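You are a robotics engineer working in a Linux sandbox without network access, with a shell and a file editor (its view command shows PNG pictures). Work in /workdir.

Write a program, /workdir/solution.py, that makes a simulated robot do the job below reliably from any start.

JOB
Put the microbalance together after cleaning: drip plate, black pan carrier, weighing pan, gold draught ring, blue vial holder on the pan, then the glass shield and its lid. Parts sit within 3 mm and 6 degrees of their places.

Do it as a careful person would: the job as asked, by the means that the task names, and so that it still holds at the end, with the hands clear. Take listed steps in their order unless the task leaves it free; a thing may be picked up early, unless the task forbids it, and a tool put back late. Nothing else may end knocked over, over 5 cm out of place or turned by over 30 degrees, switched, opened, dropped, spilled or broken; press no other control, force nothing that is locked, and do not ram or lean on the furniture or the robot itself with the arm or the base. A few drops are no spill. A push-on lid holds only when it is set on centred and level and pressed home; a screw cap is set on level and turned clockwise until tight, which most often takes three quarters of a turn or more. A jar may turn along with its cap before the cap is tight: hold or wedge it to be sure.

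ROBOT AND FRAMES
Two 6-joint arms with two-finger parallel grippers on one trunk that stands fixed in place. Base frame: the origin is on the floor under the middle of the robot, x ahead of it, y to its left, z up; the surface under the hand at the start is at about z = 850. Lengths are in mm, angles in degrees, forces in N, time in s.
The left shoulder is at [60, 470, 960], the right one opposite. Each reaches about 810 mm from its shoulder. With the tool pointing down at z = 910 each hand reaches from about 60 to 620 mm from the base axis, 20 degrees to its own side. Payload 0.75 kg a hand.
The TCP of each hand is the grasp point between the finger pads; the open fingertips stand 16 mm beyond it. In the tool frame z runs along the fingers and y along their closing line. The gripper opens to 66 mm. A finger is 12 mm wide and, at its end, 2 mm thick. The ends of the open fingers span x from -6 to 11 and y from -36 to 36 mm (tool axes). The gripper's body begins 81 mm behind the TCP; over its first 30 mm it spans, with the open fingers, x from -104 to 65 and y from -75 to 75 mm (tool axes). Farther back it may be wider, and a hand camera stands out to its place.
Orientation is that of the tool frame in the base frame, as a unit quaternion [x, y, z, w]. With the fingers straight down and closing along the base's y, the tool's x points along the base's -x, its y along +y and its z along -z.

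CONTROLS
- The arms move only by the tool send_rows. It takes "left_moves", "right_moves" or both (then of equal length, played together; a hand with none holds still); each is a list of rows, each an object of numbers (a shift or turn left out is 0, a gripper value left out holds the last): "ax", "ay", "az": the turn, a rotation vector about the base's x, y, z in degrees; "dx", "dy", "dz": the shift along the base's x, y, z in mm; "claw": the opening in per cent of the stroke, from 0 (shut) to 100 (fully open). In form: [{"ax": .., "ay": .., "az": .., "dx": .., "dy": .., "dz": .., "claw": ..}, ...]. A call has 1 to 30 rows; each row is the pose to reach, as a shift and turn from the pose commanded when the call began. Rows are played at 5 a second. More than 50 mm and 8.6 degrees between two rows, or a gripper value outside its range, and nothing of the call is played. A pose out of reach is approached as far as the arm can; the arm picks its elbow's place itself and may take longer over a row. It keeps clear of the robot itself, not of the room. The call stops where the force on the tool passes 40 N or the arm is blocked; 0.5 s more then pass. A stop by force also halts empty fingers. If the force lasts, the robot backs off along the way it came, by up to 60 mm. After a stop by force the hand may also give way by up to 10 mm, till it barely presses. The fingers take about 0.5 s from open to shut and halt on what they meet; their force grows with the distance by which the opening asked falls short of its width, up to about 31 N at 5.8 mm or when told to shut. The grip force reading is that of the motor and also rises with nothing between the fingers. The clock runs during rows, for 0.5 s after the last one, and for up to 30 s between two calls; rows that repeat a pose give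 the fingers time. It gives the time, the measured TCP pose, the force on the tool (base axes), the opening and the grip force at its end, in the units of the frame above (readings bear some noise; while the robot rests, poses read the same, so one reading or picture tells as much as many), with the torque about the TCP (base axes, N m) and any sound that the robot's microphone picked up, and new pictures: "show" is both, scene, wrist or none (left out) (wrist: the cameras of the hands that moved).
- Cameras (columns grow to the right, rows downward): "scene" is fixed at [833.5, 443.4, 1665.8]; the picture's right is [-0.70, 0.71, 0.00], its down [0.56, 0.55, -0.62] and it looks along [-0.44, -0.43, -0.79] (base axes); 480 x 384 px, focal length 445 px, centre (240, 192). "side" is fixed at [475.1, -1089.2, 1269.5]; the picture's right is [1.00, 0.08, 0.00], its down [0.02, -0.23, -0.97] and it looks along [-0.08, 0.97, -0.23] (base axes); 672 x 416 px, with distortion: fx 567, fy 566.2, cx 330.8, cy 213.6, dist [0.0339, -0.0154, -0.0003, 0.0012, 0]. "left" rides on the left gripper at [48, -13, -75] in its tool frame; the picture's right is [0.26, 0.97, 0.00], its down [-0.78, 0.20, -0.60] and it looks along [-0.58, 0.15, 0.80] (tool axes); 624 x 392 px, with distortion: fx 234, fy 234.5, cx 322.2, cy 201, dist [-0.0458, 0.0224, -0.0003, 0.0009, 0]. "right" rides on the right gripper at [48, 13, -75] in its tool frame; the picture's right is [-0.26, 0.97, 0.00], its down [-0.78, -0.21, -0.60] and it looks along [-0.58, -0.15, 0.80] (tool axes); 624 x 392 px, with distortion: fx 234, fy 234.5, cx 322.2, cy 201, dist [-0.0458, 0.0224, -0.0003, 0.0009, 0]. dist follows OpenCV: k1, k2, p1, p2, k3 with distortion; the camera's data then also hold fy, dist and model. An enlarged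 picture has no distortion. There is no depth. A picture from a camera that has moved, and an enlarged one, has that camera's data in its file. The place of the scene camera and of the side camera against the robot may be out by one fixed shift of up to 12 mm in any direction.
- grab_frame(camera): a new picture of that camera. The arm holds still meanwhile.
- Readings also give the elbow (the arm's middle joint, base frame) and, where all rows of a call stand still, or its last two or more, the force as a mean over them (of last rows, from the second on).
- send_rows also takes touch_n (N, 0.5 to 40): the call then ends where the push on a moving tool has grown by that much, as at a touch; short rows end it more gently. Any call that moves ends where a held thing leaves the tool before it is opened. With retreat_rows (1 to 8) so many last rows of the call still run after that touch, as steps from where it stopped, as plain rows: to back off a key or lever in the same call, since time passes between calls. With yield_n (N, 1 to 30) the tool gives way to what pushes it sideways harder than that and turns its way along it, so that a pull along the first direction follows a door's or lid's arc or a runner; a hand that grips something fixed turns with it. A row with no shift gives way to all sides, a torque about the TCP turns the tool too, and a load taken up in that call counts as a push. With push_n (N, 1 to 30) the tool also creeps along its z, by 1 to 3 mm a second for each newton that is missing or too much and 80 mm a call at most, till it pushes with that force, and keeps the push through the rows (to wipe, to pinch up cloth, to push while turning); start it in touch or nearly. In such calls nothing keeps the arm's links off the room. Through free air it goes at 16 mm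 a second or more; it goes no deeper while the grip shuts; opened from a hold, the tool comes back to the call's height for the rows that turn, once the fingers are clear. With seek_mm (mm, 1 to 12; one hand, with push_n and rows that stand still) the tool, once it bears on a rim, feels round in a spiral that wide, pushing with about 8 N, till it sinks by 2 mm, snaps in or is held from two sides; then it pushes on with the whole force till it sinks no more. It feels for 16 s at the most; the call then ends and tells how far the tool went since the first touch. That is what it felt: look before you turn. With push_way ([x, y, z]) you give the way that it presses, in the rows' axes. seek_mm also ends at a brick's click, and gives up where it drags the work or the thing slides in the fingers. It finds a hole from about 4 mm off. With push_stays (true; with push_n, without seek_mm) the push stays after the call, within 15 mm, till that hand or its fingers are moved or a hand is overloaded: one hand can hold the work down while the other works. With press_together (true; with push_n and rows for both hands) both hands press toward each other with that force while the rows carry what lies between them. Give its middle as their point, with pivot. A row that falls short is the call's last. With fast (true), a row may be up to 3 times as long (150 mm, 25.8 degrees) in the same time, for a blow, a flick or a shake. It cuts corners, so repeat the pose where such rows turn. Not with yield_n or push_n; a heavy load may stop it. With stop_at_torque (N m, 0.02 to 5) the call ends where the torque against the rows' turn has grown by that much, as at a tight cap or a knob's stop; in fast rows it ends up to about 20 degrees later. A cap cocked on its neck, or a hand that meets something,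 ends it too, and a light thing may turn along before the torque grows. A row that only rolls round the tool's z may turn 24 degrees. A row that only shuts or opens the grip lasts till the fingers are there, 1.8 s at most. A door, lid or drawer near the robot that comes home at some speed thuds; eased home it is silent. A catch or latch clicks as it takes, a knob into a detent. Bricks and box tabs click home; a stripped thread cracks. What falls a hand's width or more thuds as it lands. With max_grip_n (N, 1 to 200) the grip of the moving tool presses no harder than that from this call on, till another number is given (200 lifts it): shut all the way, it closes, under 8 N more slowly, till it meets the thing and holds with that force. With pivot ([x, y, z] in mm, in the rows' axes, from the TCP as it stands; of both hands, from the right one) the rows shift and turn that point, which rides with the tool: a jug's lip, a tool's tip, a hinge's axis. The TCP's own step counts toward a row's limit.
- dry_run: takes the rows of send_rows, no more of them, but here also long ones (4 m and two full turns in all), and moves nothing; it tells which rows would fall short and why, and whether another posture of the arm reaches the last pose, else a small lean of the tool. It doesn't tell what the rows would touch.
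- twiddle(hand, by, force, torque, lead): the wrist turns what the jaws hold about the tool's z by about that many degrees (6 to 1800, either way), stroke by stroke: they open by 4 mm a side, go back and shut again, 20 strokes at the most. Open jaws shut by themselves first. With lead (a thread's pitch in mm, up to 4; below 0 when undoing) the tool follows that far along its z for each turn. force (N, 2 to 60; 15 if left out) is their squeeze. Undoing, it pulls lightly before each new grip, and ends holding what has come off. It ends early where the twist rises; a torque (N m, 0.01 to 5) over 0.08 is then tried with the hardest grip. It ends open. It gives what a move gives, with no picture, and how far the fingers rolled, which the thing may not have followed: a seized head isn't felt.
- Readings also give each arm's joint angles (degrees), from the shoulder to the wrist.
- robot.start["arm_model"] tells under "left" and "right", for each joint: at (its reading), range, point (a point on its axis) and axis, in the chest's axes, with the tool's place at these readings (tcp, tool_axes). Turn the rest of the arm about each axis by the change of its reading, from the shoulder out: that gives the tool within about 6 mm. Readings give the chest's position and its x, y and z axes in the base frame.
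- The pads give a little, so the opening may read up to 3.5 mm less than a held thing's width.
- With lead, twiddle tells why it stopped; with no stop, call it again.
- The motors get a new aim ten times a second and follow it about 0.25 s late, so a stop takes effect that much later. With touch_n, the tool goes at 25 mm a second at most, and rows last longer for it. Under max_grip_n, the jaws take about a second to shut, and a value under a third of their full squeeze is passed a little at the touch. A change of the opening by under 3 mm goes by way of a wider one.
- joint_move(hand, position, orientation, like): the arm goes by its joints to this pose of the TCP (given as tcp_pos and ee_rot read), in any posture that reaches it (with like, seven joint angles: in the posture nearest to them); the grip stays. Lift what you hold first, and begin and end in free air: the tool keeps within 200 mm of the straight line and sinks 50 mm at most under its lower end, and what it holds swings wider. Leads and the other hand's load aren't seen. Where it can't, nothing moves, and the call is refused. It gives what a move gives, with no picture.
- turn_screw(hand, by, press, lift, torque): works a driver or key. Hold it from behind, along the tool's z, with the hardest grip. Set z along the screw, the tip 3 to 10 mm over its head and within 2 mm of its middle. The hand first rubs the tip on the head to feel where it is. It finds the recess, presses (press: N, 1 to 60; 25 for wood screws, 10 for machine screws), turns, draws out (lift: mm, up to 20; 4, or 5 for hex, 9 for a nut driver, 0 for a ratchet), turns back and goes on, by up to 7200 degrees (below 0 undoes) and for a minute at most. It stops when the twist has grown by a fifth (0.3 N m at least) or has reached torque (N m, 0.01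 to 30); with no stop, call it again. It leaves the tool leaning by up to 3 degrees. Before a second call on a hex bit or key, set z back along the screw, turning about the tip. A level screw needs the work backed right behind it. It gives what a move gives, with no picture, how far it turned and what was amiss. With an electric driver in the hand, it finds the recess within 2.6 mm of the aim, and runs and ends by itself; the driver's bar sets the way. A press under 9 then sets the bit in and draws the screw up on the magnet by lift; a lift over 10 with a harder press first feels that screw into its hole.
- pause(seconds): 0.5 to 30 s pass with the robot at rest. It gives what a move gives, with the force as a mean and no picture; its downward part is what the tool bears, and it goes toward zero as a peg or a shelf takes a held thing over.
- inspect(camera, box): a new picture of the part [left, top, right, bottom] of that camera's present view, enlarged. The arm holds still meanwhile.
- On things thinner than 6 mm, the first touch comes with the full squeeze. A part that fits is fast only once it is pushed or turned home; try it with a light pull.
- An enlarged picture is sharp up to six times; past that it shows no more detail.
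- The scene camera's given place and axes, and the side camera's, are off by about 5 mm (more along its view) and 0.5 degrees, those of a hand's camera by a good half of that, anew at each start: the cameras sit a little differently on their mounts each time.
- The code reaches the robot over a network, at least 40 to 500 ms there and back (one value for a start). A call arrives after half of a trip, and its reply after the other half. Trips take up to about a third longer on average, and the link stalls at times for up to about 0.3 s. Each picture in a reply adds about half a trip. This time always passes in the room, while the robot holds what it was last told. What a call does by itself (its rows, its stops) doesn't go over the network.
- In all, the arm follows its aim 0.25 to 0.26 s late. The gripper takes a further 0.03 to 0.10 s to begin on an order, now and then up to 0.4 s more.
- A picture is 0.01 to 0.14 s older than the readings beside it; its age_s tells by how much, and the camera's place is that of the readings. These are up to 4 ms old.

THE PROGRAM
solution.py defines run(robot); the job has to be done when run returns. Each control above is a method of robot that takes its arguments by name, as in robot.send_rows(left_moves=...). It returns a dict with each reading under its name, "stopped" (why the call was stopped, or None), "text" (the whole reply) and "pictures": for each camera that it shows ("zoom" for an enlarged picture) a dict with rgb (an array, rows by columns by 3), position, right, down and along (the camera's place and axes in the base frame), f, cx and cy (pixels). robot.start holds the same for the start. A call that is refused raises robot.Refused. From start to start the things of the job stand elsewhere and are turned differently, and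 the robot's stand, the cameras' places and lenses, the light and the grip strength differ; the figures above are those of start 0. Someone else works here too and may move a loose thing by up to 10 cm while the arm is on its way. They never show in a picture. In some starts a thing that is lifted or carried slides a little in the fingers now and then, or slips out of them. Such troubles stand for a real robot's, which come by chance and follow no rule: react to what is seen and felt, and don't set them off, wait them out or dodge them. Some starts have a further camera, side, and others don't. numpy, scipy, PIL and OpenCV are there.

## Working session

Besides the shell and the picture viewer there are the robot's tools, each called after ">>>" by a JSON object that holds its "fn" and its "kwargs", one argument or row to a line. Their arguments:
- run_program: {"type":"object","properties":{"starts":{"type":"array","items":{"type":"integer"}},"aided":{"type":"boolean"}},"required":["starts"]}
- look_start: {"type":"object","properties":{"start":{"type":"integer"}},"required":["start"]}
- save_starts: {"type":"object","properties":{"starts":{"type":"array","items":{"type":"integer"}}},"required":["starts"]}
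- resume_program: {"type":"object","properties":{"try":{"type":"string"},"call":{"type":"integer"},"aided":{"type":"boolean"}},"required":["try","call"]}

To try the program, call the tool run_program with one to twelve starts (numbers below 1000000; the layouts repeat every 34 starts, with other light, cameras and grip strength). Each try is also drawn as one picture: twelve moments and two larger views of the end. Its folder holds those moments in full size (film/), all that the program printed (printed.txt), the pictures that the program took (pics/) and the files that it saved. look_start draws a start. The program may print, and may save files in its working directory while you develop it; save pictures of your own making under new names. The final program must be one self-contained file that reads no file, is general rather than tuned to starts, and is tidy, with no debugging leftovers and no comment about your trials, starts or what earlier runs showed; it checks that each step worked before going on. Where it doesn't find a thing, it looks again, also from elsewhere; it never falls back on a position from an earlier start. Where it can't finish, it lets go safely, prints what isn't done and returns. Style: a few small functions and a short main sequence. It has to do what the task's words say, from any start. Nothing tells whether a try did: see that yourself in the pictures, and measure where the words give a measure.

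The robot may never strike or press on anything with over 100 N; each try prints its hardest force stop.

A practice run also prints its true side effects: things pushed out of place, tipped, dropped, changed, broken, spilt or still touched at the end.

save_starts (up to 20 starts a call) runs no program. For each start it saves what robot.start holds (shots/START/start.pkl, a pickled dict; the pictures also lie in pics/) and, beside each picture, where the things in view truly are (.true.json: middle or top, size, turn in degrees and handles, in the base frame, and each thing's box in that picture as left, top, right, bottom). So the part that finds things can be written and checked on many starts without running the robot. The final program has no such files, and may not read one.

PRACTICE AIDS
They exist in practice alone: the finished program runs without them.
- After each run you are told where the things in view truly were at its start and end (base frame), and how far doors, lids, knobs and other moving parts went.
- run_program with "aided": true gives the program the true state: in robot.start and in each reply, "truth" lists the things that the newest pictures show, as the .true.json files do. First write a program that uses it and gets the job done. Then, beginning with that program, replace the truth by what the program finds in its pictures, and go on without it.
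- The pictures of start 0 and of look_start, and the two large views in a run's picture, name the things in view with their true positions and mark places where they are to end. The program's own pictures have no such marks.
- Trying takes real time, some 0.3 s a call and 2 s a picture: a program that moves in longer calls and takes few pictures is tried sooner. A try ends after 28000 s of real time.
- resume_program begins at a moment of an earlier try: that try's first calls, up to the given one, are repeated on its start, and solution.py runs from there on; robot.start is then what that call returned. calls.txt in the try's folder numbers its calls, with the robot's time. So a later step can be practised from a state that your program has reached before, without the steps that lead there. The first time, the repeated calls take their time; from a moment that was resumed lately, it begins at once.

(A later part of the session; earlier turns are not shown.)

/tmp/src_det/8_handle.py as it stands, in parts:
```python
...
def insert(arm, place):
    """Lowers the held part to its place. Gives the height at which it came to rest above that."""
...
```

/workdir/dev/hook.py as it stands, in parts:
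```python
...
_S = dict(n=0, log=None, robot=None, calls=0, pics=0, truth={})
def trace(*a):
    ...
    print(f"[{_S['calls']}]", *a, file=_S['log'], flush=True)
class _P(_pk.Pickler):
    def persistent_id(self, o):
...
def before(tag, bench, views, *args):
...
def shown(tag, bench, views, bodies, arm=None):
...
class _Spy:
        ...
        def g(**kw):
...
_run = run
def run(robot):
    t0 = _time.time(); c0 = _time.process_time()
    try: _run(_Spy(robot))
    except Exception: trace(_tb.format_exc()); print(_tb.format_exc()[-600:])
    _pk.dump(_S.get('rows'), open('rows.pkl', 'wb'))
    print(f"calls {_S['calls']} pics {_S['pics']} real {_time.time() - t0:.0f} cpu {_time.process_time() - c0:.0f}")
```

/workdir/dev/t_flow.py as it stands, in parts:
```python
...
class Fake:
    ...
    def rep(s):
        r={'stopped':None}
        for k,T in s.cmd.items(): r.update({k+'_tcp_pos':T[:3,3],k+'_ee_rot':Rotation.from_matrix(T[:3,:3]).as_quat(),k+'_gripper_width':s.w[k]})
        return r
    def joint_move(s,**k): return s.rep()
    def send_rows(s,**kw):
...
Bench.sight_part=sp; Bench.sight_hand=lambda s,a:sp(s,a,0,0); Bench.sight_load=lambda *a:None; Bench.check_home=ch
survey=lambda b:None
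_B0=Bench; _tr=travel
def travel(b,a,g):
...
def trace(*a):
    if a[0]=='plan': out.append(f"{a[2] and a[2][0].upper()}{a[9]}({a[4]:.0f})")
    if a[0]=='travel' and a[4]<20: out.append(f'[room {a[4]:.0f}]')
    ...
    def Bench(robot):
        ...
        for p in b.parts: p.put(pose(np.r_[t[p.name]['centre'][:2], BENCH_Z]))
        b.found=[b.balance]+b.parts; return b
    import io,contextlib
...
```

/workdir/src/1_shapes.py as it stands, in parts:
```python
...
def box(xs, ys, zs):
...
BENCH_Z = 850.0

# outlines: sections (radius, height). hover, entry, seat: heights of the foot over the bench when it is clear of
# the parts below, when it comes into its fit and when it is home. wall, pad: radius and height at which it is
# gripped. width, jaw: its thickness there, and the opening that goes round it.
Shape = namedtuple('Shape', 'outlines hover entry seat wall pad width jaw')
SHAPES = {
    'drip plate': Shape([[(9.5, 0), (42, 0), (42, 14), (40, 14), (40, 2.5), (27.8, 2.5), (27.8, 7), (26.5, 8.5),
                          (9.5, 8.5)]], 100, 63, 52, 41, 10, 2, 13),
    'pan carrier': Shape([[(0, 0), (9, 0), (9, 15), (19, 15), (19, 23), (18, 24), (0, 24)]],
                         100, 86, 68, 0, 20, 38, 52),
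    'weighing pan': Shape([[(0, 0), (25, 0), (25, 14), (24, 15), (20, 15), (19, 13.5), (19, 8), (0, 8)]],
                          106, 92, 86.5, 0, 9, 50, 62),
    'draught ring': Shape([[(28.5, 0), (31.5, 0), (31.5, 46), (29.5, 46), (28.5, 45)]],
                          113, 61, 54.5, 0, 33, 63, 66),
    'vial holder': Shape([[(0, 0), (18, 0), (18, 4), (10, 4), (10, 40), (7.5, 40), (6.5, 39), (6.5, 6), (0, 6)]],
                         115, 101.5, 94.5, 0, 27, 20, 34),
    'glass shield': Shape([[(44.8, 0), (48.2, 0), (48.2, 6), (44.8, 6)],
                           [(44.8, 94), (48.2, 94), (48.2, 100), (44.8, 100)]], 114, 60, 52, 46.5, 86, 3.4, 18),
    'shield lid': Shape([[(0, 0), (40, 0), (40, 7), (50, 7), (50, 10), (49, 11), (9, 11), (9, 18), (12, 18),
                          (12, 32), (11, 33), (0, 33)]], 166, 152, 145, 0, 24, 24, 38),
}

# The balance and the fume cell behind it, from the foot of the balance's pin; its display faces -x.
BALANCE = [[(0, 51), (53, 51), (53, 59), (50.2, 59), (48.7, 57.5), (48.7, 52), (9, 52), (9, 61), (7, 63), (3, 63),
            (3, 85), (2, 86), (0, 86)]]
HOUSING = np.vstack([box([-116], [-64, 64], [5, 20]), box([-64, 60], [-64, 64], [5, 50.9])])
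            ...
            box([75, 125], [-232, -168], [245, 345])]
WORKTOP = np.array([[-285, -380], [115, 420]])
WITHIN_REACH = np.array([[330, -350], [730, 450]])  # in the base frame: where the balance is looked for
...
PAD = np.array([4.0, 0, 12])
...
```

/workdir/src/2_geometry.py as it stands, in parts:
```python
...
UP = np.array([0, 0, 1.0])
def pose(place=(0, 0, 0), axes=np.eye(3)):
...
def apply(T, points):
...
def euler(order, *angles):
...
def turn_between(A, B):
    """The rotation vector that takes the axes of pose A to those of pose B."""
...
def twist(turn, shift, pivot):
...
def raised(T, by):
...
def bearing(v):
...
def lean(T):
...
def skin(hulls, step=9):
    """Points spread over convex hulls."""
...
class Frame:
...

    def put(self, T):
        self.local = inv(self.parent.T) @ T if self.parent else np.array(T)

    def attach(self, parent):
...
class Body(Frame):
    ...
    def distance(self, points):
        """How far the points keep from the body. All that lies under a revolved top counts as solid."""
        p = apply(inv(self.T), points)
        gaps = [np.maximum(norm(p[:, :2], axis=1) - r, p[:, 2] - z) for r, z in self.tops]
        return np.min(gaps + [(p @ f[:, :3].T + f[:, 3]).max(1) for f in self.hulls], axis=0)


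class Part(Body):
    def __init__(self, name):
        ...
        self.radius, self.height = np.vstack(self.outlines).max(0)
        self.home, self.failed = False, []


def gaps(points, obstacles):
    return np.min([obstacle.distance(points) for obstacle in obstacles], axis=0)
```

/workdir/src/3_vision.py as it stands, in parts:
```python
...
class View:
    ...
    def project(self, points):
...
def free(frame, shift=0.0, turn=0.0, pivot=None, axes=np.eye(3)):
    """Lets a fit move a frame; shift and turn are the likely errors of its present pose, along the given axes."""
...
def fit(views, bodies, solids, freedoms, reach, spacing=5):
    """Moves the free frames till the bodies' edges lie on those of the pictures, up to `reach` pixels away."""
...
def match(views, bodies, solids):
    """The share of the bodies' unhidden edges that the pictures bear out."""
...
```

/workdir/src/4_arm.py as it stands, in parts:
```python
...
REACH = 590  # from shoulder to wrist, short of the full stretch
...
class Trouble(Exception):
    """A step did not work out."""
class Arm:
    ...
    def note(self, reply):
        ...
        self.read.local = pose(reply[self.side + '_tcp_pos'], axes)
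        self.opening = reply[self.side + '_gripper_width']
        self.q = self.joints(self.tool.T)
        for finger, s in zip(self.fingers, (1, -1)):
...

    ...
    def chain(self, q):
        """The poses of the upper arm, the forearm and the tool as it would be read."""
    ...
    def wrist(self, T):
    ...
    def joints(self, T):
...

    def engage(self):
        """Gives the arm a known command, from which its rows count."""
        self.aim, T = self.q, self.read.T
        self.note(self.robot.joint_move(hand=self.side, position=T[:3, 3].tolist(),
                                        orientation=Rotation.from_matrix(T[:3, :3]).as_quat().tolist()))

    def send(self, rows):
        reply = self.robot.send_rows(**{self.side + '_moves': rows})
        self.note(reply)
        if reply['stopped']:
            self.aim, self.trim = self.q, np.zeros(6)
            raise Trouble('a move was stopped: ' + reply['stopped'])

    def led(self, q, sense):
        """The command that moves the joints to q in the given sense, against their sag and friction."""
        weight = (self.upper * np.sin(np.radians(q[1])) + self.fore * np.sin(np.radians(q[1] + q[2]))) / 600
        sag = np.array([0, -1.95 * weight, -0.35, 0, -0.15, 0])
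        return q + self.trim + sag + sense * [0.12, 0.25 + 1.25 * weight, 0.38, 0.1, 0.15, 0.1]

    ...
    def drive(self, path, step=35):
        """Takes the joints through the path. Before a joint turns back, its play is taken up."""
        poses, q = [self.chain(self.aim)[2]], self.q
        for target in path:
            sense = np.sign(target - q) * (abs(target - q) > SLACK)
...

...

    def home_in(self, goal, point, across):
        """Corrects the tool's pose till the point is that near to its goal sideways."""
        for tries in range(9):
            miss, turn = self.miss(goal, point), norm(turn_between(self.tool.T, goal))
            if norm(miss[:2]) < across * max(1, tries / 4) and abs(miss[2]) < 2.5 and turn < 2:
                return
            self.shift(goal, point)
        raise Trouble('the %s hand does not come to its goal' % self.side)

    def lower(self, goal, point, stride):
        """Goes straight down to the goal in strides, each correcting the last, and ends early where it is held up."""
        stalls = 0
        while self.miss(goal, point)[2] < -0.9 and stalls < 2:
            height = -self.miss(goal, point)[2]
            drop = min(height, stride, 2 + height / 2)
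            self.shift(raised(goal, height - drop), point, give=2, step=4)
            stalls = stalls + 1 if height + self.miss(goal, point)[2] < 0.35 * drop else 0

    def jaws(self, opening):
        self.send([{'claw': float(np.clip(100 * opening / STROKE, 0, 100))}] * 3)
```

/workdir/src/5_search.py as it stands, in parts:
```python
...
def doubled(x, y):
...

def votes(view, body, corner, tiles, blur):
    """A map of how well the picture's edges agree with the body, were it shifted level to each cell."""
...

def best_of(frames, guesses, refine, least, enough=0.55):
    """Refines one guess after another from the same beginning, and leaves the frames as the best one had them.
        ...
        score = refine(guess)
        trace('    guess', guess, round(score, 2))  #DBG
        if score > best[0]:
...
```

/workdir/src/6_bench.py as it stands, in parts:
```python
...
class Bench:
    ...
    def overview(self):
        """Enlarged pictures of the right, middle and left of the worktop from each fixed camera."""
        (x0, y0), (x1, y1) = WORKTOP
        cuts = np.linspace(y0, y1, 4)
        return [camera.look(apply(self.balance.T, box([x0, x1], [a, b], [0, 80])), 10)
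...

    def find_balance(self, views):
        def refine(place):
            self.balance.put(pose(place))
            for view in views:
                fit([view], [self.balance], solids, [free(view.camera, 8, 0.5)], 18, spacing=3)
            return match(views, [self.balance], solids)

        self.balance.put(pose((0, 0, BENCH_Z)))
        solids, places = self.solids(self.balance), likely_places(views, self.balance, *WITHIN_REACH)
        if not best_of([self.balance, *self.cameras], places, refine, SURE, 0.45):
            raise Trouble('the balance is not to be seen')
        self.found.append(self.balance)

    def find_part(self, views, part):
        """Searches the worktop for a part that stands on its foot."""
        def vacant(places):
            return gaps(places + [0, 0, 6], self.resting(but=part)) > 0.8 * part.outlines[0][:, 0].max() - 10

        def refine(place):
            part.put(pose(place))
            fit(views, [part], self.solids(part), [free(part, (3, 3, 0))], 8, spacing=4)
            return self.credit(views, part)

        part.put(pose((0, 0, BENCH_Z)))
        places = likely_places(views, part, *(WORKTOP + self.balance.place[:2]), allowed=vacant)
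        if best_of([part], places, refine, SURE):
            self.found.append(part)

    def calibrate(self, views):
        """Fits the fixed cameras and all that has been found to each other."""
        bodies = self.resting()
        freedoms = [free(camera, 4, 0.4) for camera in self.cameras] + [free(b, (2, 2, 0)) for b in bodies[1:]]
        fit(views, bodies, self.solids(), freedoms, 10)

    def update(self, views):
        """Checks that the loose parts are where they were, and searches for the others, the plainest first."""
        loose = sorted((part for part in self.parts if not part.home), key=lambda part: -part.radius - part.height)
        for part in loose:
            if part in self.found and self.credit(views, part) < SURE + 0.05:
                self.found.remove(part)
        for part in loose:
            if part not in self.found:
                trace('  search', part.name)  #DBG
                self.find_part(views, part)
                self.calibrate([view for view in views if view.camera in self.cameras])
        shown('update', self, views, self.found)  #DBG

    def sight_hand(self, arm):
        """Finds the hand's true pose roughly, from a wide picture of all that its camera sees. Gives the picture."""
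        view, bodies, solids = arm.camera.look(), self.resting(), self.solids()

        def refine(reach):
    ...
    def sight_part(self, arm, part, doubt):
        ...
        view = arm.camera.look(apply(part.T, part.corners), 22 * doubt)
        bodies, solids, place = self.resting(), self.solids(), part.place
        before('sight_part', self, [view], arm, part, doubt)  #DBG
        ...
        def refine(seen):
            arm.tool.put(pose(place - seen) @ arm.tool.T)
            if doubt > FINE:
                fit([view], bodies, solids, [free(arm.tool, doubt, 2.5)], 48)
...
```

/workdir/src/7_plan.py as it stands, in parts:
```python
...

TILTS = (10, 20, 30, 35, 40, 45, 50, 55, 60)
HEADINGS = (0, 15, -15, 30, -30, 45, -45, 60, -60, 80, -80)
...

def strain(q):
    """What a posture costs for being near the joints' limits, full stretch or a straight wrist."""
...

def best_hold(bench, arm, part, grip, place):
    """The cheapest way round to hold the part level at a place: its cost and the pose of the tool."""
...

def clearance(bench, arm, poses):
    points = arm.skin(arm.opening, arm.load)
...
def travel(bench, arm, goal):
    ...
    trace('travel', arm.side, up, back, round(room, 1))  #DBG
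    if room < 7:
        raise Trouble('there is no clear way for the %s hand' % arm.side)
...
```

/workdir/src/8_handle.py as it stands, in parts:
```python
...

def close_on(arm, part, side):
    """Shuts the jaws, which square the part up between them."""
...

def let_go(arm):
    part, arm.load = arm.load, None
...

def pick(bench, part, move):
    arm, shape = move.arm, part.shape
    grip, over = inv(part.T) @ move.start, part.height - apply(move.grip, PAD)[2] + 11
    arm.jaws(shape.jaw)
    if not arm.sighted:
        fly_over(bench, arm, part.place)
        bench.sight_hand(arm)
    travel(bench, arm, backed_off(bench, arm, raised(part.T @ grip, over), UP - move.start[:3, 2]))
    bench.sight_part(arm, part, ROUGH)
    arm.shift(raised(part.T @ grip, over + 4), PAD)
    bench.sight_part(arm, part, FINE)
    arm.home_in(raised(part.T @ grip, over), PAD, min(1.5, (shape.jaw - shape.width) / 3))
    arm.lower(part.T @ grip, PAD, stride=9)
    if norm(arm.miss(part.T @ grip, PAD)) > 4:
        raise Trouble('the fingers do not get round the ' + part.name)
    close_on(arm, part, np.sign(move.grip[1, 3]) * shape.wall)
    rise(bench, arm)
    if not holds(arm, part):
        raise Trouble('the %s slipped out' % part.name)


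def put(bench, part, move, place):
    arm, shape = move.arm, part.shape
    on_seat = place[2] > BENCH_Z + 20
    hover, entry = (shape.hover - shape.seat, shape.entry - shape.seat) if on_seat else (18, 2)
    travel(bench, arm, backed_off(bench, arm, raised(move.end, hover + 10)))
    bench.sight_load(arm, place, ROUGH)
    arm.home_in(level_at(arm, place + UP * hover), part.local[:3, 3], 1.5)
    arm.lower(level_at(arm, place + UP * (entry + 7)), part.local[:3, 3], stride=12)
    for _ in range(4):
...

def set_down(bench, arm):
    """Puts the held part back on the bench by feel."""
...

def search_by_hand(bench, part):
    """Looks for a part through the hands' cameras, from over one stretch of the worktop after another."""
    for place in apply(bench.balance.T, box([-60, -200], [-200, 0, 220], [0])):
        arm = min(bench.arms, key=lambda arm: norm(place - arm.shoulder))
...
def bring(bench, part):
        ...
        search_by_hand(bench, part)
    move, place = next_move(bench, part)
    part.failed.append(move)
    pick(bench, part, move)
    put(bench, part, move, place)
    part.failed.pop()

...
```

View /workdir/view/a.png

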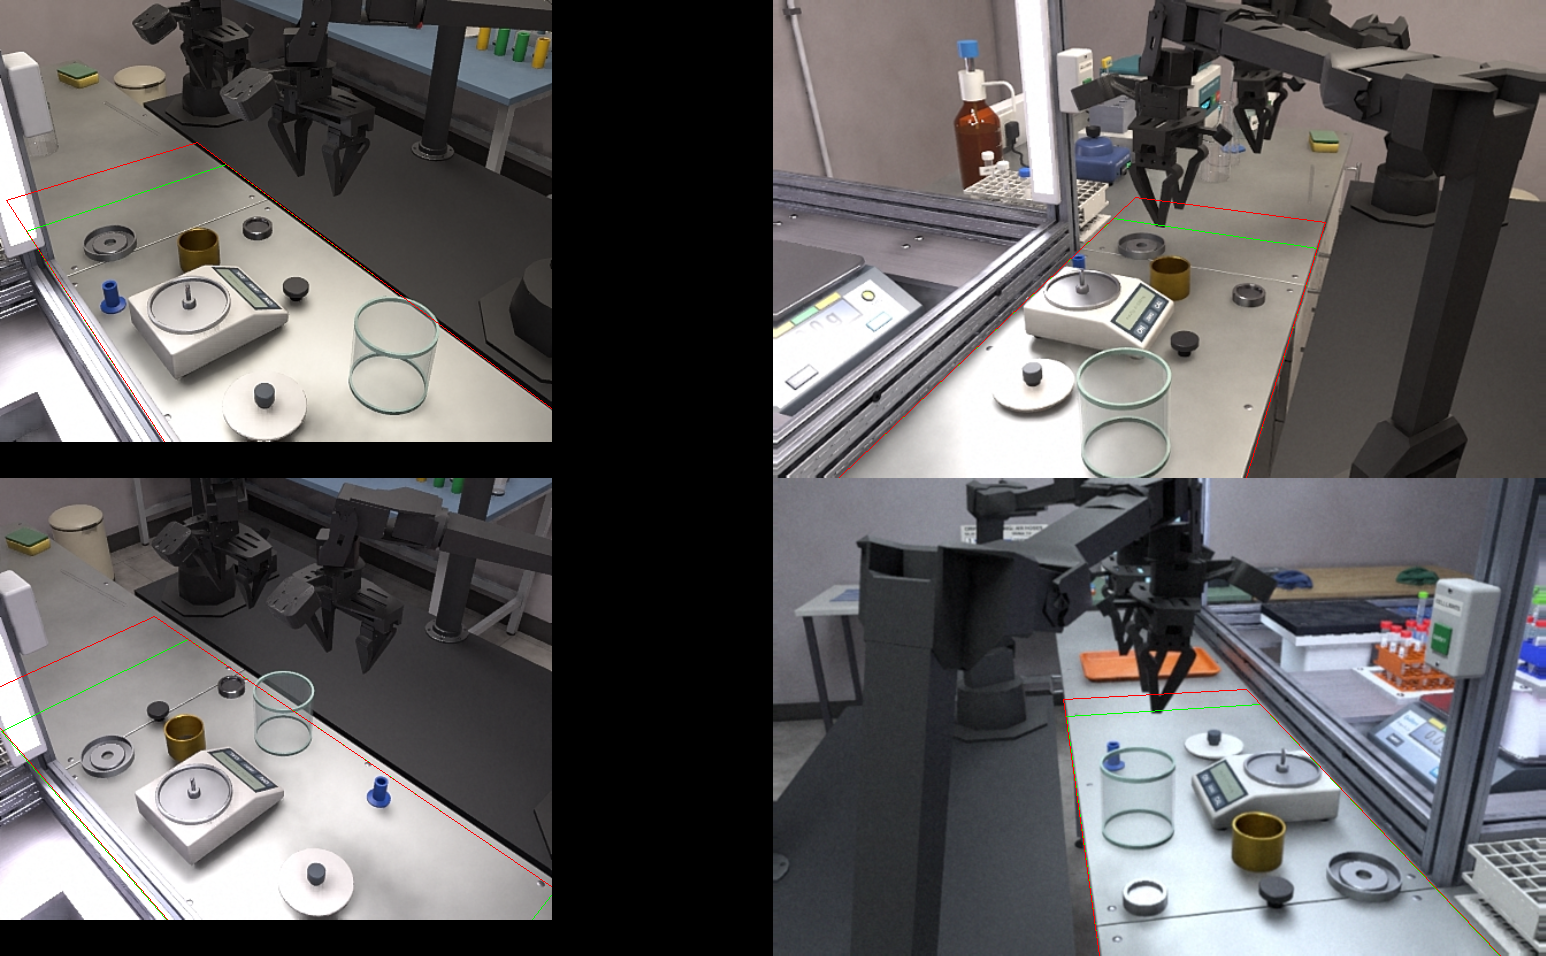

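```bash
cd /workdir && rm -rf src_v2 && cp -r src src_v2 && cat > tools/sub.py <<'EOF'
def sub(p,a,b):
    import glob
    p=glob.glob(f'/workdir/src/{p}_*.py')[0] if isinstance(p,int) else p
    s=open(p).read(); assert s.count(a)==1,(p,s.count(a),a)
    open(p,'w').write(s.replace(a,b))
def between(p,a,b,new):
    """replaces from the start of a up to (not including) b; b=None: to the end"""
    import glob
    p=glob.glob(f'/workdir/src/{p}_*.py')[0]
    s=open(p).read(); assert s.count(a)==1,(p,s.count(a),a); i=s.index(a); j=s.index(b,i+1) if b else len(s)
    open(p,'w').write(s[:i]+new+s[j:])
EOF
python - <<'EOF'
import sys; sys.path.insert(0,'/workdir/tools')
from sub import *
between(1,'# outlines: sections','# The balance and the fume','''# outlines: sections (radius, height). hover, entry, seat: heights of the foot over the bench when it is clear of
# the parts below, when it comes into its fit and when it is home. wall, pad: radius and height at which it is
# gripped. width, jaw: its thickness there, and the opening that goes round it. slants: how it can lie when fallen.
Shape = namedtuple('Shape', 'outlines hover entry seat wall pad width jaw slants')
SHAPES = {
    'drip plate': Shape([[(9.5, 0), (42, 0), (42, 14), (40, 14), (40, 2.5), (27.8, 2.5), (27.8, 7), (26.5, 8.5),
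                          (9.5, 8.5)]], 100, 63, 52, 41, 10, 2, 13, ()),
    'pan carrier': Shape([[(0, 0), (9, 0), (9, 15), (19, 15), (19, 23), (18, 24), (0, 24)]],
                         100, 86, 68, 0, 20, 38, 52, (56, 90, 180)),
    'weighing pan': Shape([[(0, 0), (25, 0), (25, 14), (24, 15), (20, 15), (19, 13.5), (19, 8), (0, 8)]],
                          106, 92, 86.5, 0, 9, 50, 62, (90, 180)),
    'draught ring': Shape([[(28.5, 0), (31.5, 0), (31.5, 46), (29.5, 46), (28.5, 45)]],
                          113, 61, 54.5, 0, 33, 63, 66, (90,)),
    'vial holder': Shape([[(0, 0), (18, 0), (18, 4), (10, 4), (10, 40), (7.5, 40), (6.5, 39), (6.5, 6), (0, 6)]],
                         115, 101.5, 94.5, 0, 27, 20, 34, (102,)),
    'glass shield': Shape([[(44.8, 0), (48.2, 0), (48.2, 6), (44.8, 6)],
                           [(44.8, 94), (48.2, 94), (48.2, 100), (44.8, 100)]],
                          114, 60, 52, 46.5, 86, 3.4, 18, (90,)),
    'shield lid': Shape([[(0, 0), (40, 0), (40, 7), (50, 7), (50, 10), (49, 11), (9, 11), (9, 18), (12, 18),
                          (12, 32), (11, 33), (0, 33)]], 166, 152, 145, 0, 24, 24, 38, ()),
}
ALIKE_AT_BOTH_ENDS = ('draught ring', 'glass shield')

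''')
sub(1,"WORKTOP = np.array([[-285, -380], [115, 420]])","WORKTOP = np.array([[-285, -480], [115, 520]])")
sub(2,'''        """How far the points keep from the body. All that lies under a revolved top counts as solid."""
        p = apply(inv(self.T), points)
        gaps = [np.maximum(norm(p[:, :2], axis=1) - r, p[:, 2] - z) for r, z in self.tops]
''','''        """How far the points keep from the body. All that lies between its foot and a revolved top counts as solid."""
        p = apply(inv(self.T), points)
        gaps = [np.max([norm(p[:, :2], axis=1) - r, p[:, 2] - z, -p[:, 2]], axis=0) for r, z in self.tops]
''')
sub(2,'''        self.home, self.failed = False, []
''','''        self.home, self.failed = False, []

    @property
    def fallen(self):
        return lean(self.T) > 35

    @property
    def middle(self):
        return apply(self.T, (0, 0, self.height / 2))

    def lying(self, place, slant=0, heading=0):
        """Its pose when it rests on a place and leans that far toward the heading."""
        axes = euler('ZY', heading, slant)
        return pose(place - np.r_[axes[:2, 2] * self.height / 2, (self.corners @ axes[2]).min()], axes)

    def reversed(self):
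        return self.T @ pose((0, 0, self.height), euler('Y', 180))
''')
# arm
sub(4,'''        self.opening = reply[self.side + '_gripper_width']
''','''        self.opening, self.angles = reply[self.side + '_gripper_width'], reply[self.side + '_joint angles']
''')
between(4,'    def engage(self):','    def led(self','''    def engage(self):
        """Gives the arm a known command, from which its rows count. It has none at first and after a stop."""
        self.aim = self.led(self.q, 0)
        T = self.chain(self.aim)[2]
        self.note(self.robot.joint_move(hand=self.side, position=T[:3, 3].tolist(), like=list(self.angles),
                                        orientation=Rotation.from_matrix(T[:3, :3]).as_quat().tolist()))

    def send(self, rows):
        reply = self.robot.send_rows(**{self.side + '_moves': rows})
        self.note(reply)
        if reply['stopped']:
            self.aim, self.trim = None, np.zeros(6)
            raise Trouble(reply['stopped'])

''')
sub(4,"sense * [0.12, 0.25 + 1.25 * weight, 0.38, 0.1, 0.15, 0.1]","sense * np.array([0.12, 0.25 + 1.25 * weight, 0.38, 0.1, 0.15, 0.1])")
sub(4,'''        poses, q = [self.chain(self.aim)[2]], self.q
''','''        if self.aim is None:
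            self.engage()
        poses, q = [self.chain(self.aim)[2]], self.q
''')
between(4,'    def home_in(self','    def jaws(self','''    def home_in(self, goal, point, across):
        """Corrects the tool's pose till the point is that near to its goal sideways, or as near as it comes."""
        for leeway in [1] * 5 + [1.25, 1.5, 1.75, 2, 2.5, 3, 3]:
            miss, turn = self.miss(goal, point), norm(turn_between(self.tool.T, goal))
            if max(norm(miss[:2]) / across, abs(miss[2]) / 2.5, turn / 2) < leeway:
                return
            self.shift(goal, point)
        raise Trouble('the %s hand does not come to its goal' % self.side)

    def lower(self, goal, point, stride, up=UP):
        """Goes straight down to the goal in strides, each correcting the last, and ends early where it is held up."""
        stalls = 0
        while self.miss(goal, point) @ up < -0.9 and stalls < 2:
            height = -self.miss(goal, point) @ up
            drop = min(height, stride, 2 + height / 2)
            self.shift(pose(up * (height - drop)) @ goal, point, give=2, step=4)
            stalls = stalls + 1 if height + self.miss(goal, point) @ up < 0.35 * drop else 0

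''')
# search
between(5,'def votes(','def best_of(','''def votes(view, body, stances, corner, tiles, blur):
    """For each stance of the body, a map of how well the picture's edges agree with it when shifted to each cell."""
    field = doubled(view.gx, view.gy).mean(2)
    field = cv2.GaussianBlur(field / (norm(field, axis=2, keepdims=True) + (4 * view.noise) ** 2), (0, 0), blur)
    lens = np.array([[view.f, 0, view.centre[0]], [0, view.f, view.centre[1]], [0, 0, 1]]) @ inv(view.camera.T)[:3]
    maps, was, side = np.zeros((len(stances), tiles[1] * TILE, tiles[0] * TILE), np.float32), body.T, CELL * TILE
    for (total, stance), i, j in itertools.product(zip(maps, stances), *map(range, tiles)):
        origin, half = np.r_[corner + side * np.array([i, j]), 0], np.array([side, side, 0]) / 2
        pixels = view.project(stance[:3, 3] + origin + box([0, side], [0, side], [0, 50]))[0]
        if (pixels.max(0) < 0).any() or (pixels.min(0) > view.size).any():
            continue
        body.put(pose(origin + half) @ stance)
        edges = view.edges(body, [body], 3 + 2 * blur, framed=False)
        tile = total[j * TILE:(j + 1) * TILE, i * TILE:(i + 1) * TILE]
        for point, normal in zip(edges.points - half, np.float32(doubled(*edges.normals.T))):
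            warp = lens @ np.array([[CELL, 0, point[0]], [0, CELL, point[1]], [0, 0, point[2]], [0, 0, 1]])
            seen = cv2.warpPerspective(field, warp, (TILE, TILE), flags=cv2.WARP_INVERSE_MAP | cv2.INTER_LINEAR)
            tile += seen @ normal
        tile /= len(edges.points) + 10
    body.put(was)
    return maps


def spread(maps, cells):
    return np.array([cv2.dilate(m, np.ones((cells, cells))) for m in maps])


def likely_poses(views, body, stances, area, blur=0.5, allowed=None, count=3):
    """The stances, shifted within an area, that the pictures speak most for: all cameras together, then each."""
    low, high = area
    tiles, maps = np.ceil((high - low) / (CELL * TILE) - 1e-6).astype(int), {}
    corner = (low + high - tiles * CELL * TILE) / 2
    for view in views:
        maps[view.camera] = np.maximum(maps.get(view.camera, 0), votes(view, body, stances, corner, tiles, blur))
    maps, poses = list(maps.values()), []
    for total in [sum(m + 3 * spread(m, 5) for m in maps)] * (len(maps) > 1) + maps:
        which, y, x = np.nonzero((total == spread(total, 9)) & (total > 0))
        shifts = np.c_[corner + CELL * np.c_[x, y], 0 * x]
        inside = ((shifts[:, :2] >= low) & (shifts[:, :2] <= high)).all(1) & (allowed(shifts) if allowed else True)
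        for i in np.flatnonzero(inside)[np.argsort(-total[which, y, x][inside])[:count]]:
            T = pose(shifts[i]) @ stances[which[i]]
            poses += [T] * all(norm((T - other)[:3] @ [0, 0, 60, 1]) > 6 for other in poses)
    return poses


''')
sub(5,"trace('    guess', guess, round(score, 2))","trace('    guess', *brief(guess), round(score, 2))")
sub('/workdir/dev/hook.py',"class _P(","""def brief(g):
    if isinstance(g, np.ndarray) and g.shape == (4, 4): return [g[:3, 3], round(lean(g)), round(bearing(g[:3, 2]))]
    return [x for h in g for x in brief(h)] if isinstance(g, tuple) else [g]
class _P(""")
# bench
sub(6,'''        """Enlarged pictures of the right, middle and left of the worktop from each fixed camera."""''','''        """Enlarged pictures of one stretch of the worktop after another from each fixed camera."""''')
sub(6,"np.linspace(y0, y1, 4)","np.linspace(y0, y1, 5)")
between(6,'    def find_balance(','    def calibrate(','''    def find_balance(self, views):
        def refine(T):
            self.balance.put(T)
            for view in views:
                fit([view], [self.balance], solids, [free(view.camera, 8, 0.5)], 18, spacing=3)
            return match(views, [self.balance], solids)

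        solids = self.solids(self.balance)
        guesses = likely_poses(views, self.balance, [pose((0, 0, BENCH_Z))], WITHIN_REACH)
        if not best_of([self.balance, *self.cameras], guesses, refine, SURE, 0.45):
            raise Trouble('the balance is not to be seen')
        self.found.append(self.balance)

    def guesses(self, views, part):
        """Poses for a part, and how odd each is: first on its foot, then lying anyhow, then on top of the balance."""
        def vacant(shifts):
            return gaps(origin + shifts + 6 * UP, self.resting(but=part)) > 0.8 * part.radius - 10

        origin, shape = self.balance.place, part.shape
        for T in likely_poses(views, part, [pose(origin)], WORKTOP, allowed=vacant):
            yield T, 0
        for heights, area, odd in (([0], WORKTOP, 0.04), ({52, shape.seat}, np.outer([-100, 100], [1, 1]), 0.1)):
            stances = [part.lying(origin + height * UP, slant, heading) for height in heights
                       for slant in (0, *shape.slants) for heading in range(0, 360, 20 if slant % 180 else 360)]
            for T in likely_poses(views, part, stances, area, blur=1.5, count=6):
                yield T, odd

    def trust(self, views, part):
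        """The credit of a part's pose, less if a hand has been there in vain."""
        visits = sum(norm((move.start @ inv(move.grip))[:3, 3] - part.place) < 6 for move in part.failed)
        return self.credit(views, part) - 0.07 * min(2, visits)

    def find_part(self, views, part):
        """Searches for a part. One that is alike at both ends is taken to have fallen away from where it was."""
        def refine(guess):
            T, odd = guess
            part.put(T)
            for shift, turn, reach in ((5, 8, 30), (2, 3, 8)) if odd else (((3, 3, 0), 0, 8),):
                fit(views, [part], self.solids(part), [free(part, shift, turn, part.middle)], reach, spacing=4)
            return self.trust(views, part) - odd

        was = part.place
        if best_of([part], self.guesses(views, part), refine, SURE, 0.5):
            self.found.append(part)
            if part.name in ALIKE_AT_BOTH_ENDS and part.fallen and (part.middle - was)[:2] @ part.T[:2, 2] < 0:
                part.put(part.reversed())

''')
between(6,'    def update(self','    def sight_hand(','''    def update(self, views):
        """Checks that the parts in sight are where they were, and searches for the others, the plainest first."""
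        on_top = [part for part in self.parts if part.home][-1:]
        loose = sorted((part for part in self.parts if not part.home), key=lambda part: -part.radius - part.height)
        for part in on_top + loose:
            if part in self.found and (self.credit if part.home else self.trust)(views, part) < SURE + 0.05:
                part.home = False
                self.found.remove(part)
        for part in loose + on_top:
            if part not in self.found:
                trace('  search', part.name)  #DBG
                self.find_part(views, part)
                self.calibrate(views)
                trace('found', part.name, part in self.found, *brief(part.T), 'TRUE', [_S['truth'].get(part.name, {}).get(k) for k in ('centre', 'tilt')]) if part.failed or lean(part.T) > 0.1 or part not in self.found else 0  #DBG
        shown('update', self, views, self.found)  #DBG

''')
between(6,"        bodies, solids, place = self.resting(), self.solids(), part.place","            if doubt > FINE:",'''        bodies, solids, T = self.resting(), self.solids(), part.T
        before('sight_part', self, [view], arm, part, doubt)  #DBG

        def guesses():
            yield T
            yield from likely_poses([view], part, [T], np.outer([-4, 4], [doubt, doubt]), blur=2)

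        def refine(seen):
            arm.tool.put(T @ inv(seen) @ arm.tool.T)
''')
# plan
between(7,'TILTS = (','def strain(','''TILTS = (10, 20, 30, 35, 40, 45, 50, 55, 60, 70, 90, 130, 135)
CLEAR, WELL_CLEAR = 15, 26  # the room that a hand needs when it has just been sighted, and on its way
Move = namedtuple('Move', 'cost arm grip start end')


def grips(part, slant):
    """Poses of the tool in the frame of a part that leans that far. The more it tilts, the less deep it grips."""
    shape = part.shape
    tilts = [tilt for tilt in TILTS if slant - 60 <= tilt <= max(60, 0 if shape.wall else slant + 5)]
    for tilt, side, roll in itertools.product(tilts, (1, -1) if shape.wall else (0,), (0, 180)[:1 + (slant > 35)]):
        axes, pad = euler('YZ', 180 - tilt, roll), shape.pad
        if side:
            pad = max(pad, part.height - 0.45 * (70 - tilt))
        if tilt > 90:
            pad = min(pad, part.height - 9)
        yield pose([0, side * shape.wall, pad] - axes @ PAD, axes)


def spun(T):
    """The poses that a part has as well when it has this one."""
    return [T @ pose(axes=euler('Z', spin)) for spin in range(0, 360, 15)]


def laid(part, place, slant):
    return [part.lying(place, slant, heading) for heading in range(0, 360, 15)]


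''')
between(7,'def best_hold(','def clearance(','''def best_hold(bench, arm, part, grip, poses):
    """The cheapest of the part's poses to hold it in: the cost, and the pose of the tool."""
    def ease(T):
        heading = (bearing(T[:3, 1]) - bearing(T[:3, 3] - arm.shoulder) + 90) % 360 - 180
        stretch = norm(arm.wrist(raised(T, part.shape.hover - part.shape.seat + 10))) - REACH
        return (strain(arm.joints(T)) + (heading / 35) ** 2 + ((160 - lean(T)) / 14) ** 2 + (12 * T[2, 1]) ** 2
                + 8 * max(0, stretch + 4))

    others, points = bench.resting(but=part) + [bench.room], arm.skin(part.shape.jaw)
    far = norm(points - PAD, axis=1)
    wanted, best = np.minimum(2 + 0.12 * far, CLEAR), (np.inf, None)
    for cost, T in sorted(((ease(T @ grip), T @ grip) for T in poses), key=lambda hold: hold[0]):
        if cost < min(best[0], 150):
            placed = apply(T, points)
            gap = np.minimum(gaps(placed, others), bench.room.distance(placed + 70 * UP))
            if apply(T, PAD)[2] > BENCH_Z + 55 and bench.balance.distance(placed).min() < 110 > norm((T[:3, 3] - bench.balance.place)[:2]):
                gap[far < 25] = CLEAR
            cost += max(0, (wanted - gap).max()) ** 2 / 2 + 200 * (gap.min() < 0.5)
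            best = min(best, (cost, T), key=lambda hold: hold[0])
    return best


def best_move(bench, part, start, ends):
    """The cheapest way for one hand to take the part from a pose to one of some others."""
    best = Move(np.inf, None, None, None, None)
    starts = spun(pose(start[:3, 3], euler('ZY', bearing(start[:3, 2]), lean(start))))
    for arm, grip in itertools.product(bench.arms, grips(part, lean(start))):
        cost, holds = 3 * sum(move.arm is arm and np.allclose(move.grip, grip) for move in part.failed) ** 2, []
        for poses in (starts, ends):
            if cost < best.cost:
                more, T = best_hold(bench, arm, part, grip, poses)
                cost, holds = cost + more, holds + [T]
        if cost < best.cost:
            best = Move(cost, arm, grip, *holds)
    return best


def free_spots(bench, part, count=5):
    """Places on the bench that both arms reach and where the part would stand clear of everything."""
    (x0, y0), (x1, y1) = WORKTOP + np.array([[20], [-20]]) + part.radius * np.array([[1], [-1]])
    spots = apply(bench.balance.T, box(np.arange(x0, x1, 10), np.arange(y0, y1, 10), [0]))
    room = np.min([gaps(spots + z * UP, bench.resting(but=part)) for z in (8, 40)], axis=0) - part.radius
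    far = np.max([norm((spots - arm.shoulder)[:, :2], axis=1) for arm in bench.arms], axis=0)
    chosen = []
    for i in np.argsort(far - 4 * room.clip(0, 50)):
        if room[i] > 14 and all(norm(spots[i] - spot) > 45 for spot in chosen) and len(chosen) < count:
            chosen.append(spots[i])
    return chosen


def next_move(bench, part):
    """Straight to the seat if one hand can do that well, else to a spot from where it can.

    A fallen part is stood up on the bench first, or if no hand can do that, laid so that one can.
    """
    seat = spun(pose(bench.seat(part)))
    starts = [(0, part.T)] + [(40, part.reversed())] * (part.fallen and part.name in ALIKE_AT_BOTH_ENDS)
    best = Move(np.inf, None, None, None, None) if part.fallen else best_move(bench, part, part.T, seat)
    spots = free_spots(bench, part) if best.cost > 15 else []
    for slant, (cost, start), spot in itertools.product((0, 90) if part.fallen else (0,), starts, spots):
        cost += 15 + slant / 2
        move = best_move(bench, part, start, laid(part, spot, slant)) if cost < best.cost else best
        if cost + move.cost < best.cost:
            then = best_move(bench, part, move.end @ inv(move.grip), spun(pose(spot)) if slant else seat)
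            best = min(best, move._replace(cost=cost + move.cost + then.cost), key=lambda move: move.cost)
    if best.cost > 250:
        raise Trouble('no hand can get at the ' + part.name)
    trace('plan', part.name, best.arm.side, 'cost', round(best.cost, 1), 'to', *brief(best.end @ inv(best.grip)), 'tilt', round(180 - lean(best.grip)), 'from', *brief(best.start @ inv(best.grip)), best.arm.joints(best.start), best.arm.joints(best.end))  #DBG
    return best


''')
sub(7,'''            if apply(T, PAD)[2] > BENCH_Z + 55 and bench.balance.distance(placed).min() < 110 > norm((T[:3, 3] - bench.balance.place)[:2]):
                gap[far < 25] = CLEAR
''','''            if norm((poses[0][:3, 3] - bench.balance.place)[:2]) < 40:
                gap[far < 25] = CLEAR
''')
sub(7,"    if room < 7:","    if room < 3:")
# handling
between(8,'def close_on(','def let_go(','''def close_on(arm, part):
    """Shuts the jaws, which square the part up between them."""
    arm.jaws(0)
    trace('grip', part.name, arm.opening, apply(inv(part.T), apply(arm.tool.T, PAD)))  #DBG
    if not holds(arm, part):
        arm.jaws(part.shape.jaw)
        raise Trouble('the hand missed the ' + part.name)
    arm.load = part
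    part.attach(arm.tool)
    axis, pad = part.local[:3, 2], apply(inv(part.local), PAD)
    part.local = twist(np.cross([0, 1, 0], axis) * np.degrees(axis[1]), 0, PAD) @ part.local
    aside = apply(part.local, (0, 0, pad[2]))[1]
    part.local = pose((0, np.sign(aside) * part.shape.wall - aside, 0)) @ part.local


''')
between(8,'def pick(','def put(','''def pick(bench, part, move):
    """Comes down on the part along its axis, or on a fallen one along the fingers, grips it and lifts it clear."""
    def above(far):
        return pose(up * far) @ part.T @ move.grip

    arm, shape = move.arm, part.shape
    part.put(move.start @ inv(move.grip))
    up = -move.start[:3, 2] if part.fallen else part.T[:3, 2]
    over = np.argmax(part.distance([apply(above(far), PAD) for far in range(99)]) > 10.5)
    arm.jaws(shape.jaw)
    if not arm.sighted:
        fly_over(bench, arm, part.place)
        bench.sight_hand(arm)
    travel(bench, arm, backed_off(bench, arm, above(over), UP - move.start[:3, 2]))
    bench.sight_part(arm, part, ROUGH)
    arm.shift(above(over + 4), PAD)
    bench.sight_part(arm, part, FINE)
    arm.home_in(above(over), PAD, min(1.5, (shape.jaw - shape.width) / 3))
    arm.lower(above(0), PAD, 9, up)
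    if norm(arm.miss(above(0), PAD)) > 4:
        arm.shift(above(over), PAD)
        raise Trouble('the fingers do not get round the ' + part.name)
    close_on(arm, part)
    rise(bench, arm)
    if not holds(arm, part):
        raise Trouble('the %s slipped out' % part.name)


''')
sub(8,'''def put(bench, part, move, place):
    arm, shape = move.arm, part.shape
''','''def put(bench, part, move):
    """Carries the part over its place, levels it and lowers it under the cameras' eyes, and lets go when it is down."""
    arm, shape, place = move.arm, part.shape, (move.end @ inv(move.grip))[:3, 3]
''')
between(8,'def set_down(','def search_by_hand(','''def lay_down(bench, arm, goal):
    """Puts the held part on the bench by feel."""
    travel(bench, arm, backed_off(bench, arm, goal))
    arm.lower(raised(goal, -6), PAD, stride=8)
    let_go(arm)


def set_aside(bench, arm):
    """Puts the held part on a free spot, upright if the grip allows."""
    part, spots = arm.load, free_spots(bench, arm.load)
    for slant in (0, 90):
        cost, goal = min((best_hold(bench, arm, part, inv(part.local), laid(part, spot, slant)) for spot in spots),
                         key=lambda hold: hold[0], default=(np.inf, None))
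        if cost < 150:
            return lay_down(bench, arm, goal)
    raise Trouble('there is no room to put the %s down' % part.name)


def clear_hands(bench):
    """Empties the hands and draws them back."""
    for arm in bench.arms:
        if arm.load and arm.opening > 0.4:
            set_aside(bench, arm)
        elif arm.load:
            bench.found.remove(arm.load)
            let_go(arm)
        park(bench, arm)


''')
sub(8,"box([-60, -200], [-200, 0, 220], [0])","box([-60, -200], [-200, 0, 220, 420], [0])")
sub(8,'''    move, place = next_move(bench, part)
    part.failed.append(move)
    pick(bench, part, move)
    put(bench, part, move, place)
''','''    move = next_move(bench, part)
    part.failed.append(move)
    pick(bench, part, move)
    if lean(move.end @ inv(move.grip)) > 45:
        lay_down(bench, move.arm, move.end)
    else:
        put(bench, part, move)
''')
between(8,'def run(robot):',None,'''def run(robot):
    bench, troubles = Bench(robot), 0
    for _ in range(45):
        try:
            clear_hands(bench)
            survey(bench)
            waiting = [part for part in bench.parts if not part.home]
            if not waiting or troubles >= 15:
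                break
            bring(bench, waiting[0])
        except (Trouble, robot.Refused) as trouble:
            trace('TROUBLE', trouble)  #DBG
            print(trouble)
            troubles += 1
    missing = [part.name for part in bench.parts if not part.home]
    print('Not in place: ' + ', '.join(missing) if missing else 'The balance is put together.')
''')
sub('/workdir/dev/t_flow.py',"k+'_gripper_width':s.w[k]}","k+'_gripper_width':s.w[k],k+'_joint angles':[0]*7}")
sub('/workdir/dev/t_flow.py',"{a[9]}({a[4]:.0f})","{a[10]}{'_' if a[7] else ''}({a[4]:.0f})")
sub('/workdir/dev/t_flow.py',"        b.found=[b.balance]+b.parts; return b","""        if '-t' in sys.argv:
            R=np.random.default_rng(s)
            for p in b.parts:
                if p.shape.slants: p.put(p.lying(p.place,R.choice(p.shape.slants),R.uniform(0,360))); out.append(f'{lean(p.T):.0f}')
        b.found=[b.balance]+b.parts; return b""")
sub('/workdir/dev/t_flow.py',"survey=lambda b:None","""def survey(b):
    for p in b.parts:
        if not p.home and lean(p.T)>45 and p.failed==[] and abs(lean(p.T)-90)<12: p.put(p.lying(np.r_[p.middle[:2],850],min(p.shape.slants,key=lambda a:abs(a-90)),bearing(p.T[:3,2])))""")
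EOF
(timeout 570 python dev/t_flow.py 0 15 17 8 > /tmp/f1.txt 2>&1 &  timeout 570 python dev/t_flow.py -t 0 15 17 8 > /tmp/f2.txt 2>&1; wait); cut -c1-360 /tmp/f1.txt /tmp/f2.txt
```

```text
 0 R20(17) L30(1) L30(2) L30(2) L55(14) L35(3) L40(5) L40(5) | rows 1380 calls 179 37s travel 1.2s
15 R40(5) L50(10) R45(8) R45(7) R45(8) L55(14) L55(13) | rows 1464 calls 168 35s travel 1.4s
17 R40(22) L30(2) L30(1) R20(16) L30(1) L35(2) L35(3) L40(5) L40(5) | rows 1555 calls 199 49s travel 1.3s
 8 L35(3) L20(0) L20(0) L20(0) L35(5) L20(0) L20(0) | rows 1445 calls 167 35s travel 1.4s
 0 180 180 90 102 90 R20(16) L30(1) L130_(121) R55(51) L30(1) R130_(99) R50(40) L30(1) R60(28) L35(2) R60(46) L35(3) L60(76) L40(5) L40(5) | rows 2569 calls 321 86s travel 1.4s
15 180 180 90 102 90 R40(5) L130_(89) L50(38) R45(7) R135_(84) R35(37) R45(8) R35(72) R45(7) R60(59) R45(7) L45(37) R50(10) L55(13) | rows 2818 calls 321 92s travel 1.4s
17 180 180 90 102 90 R40(22) L30(2) R130_(83) R35(27) L30(1) R135_(84) R35(32) L35(2) R55(41) L35(2) L50(71) L35(3) L40(30) L40(5) L40(5) | rows 2582 calls 326 81s travel 1.3s
 8 180 90 90 102 90 L35(3) R130_(79) R40(24) L20(0) L50(68) L20(0) R35(26) L20(0) !!no hand can get at the vial holder !!no hand can get at the vial holder !!no hand can get at the vial holder !!no hand can get at the vial holder !!no hand can get at the vial holder !!no hand can get at the vial holder !!no hand can get at the vial holder !!no hand can get a
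```

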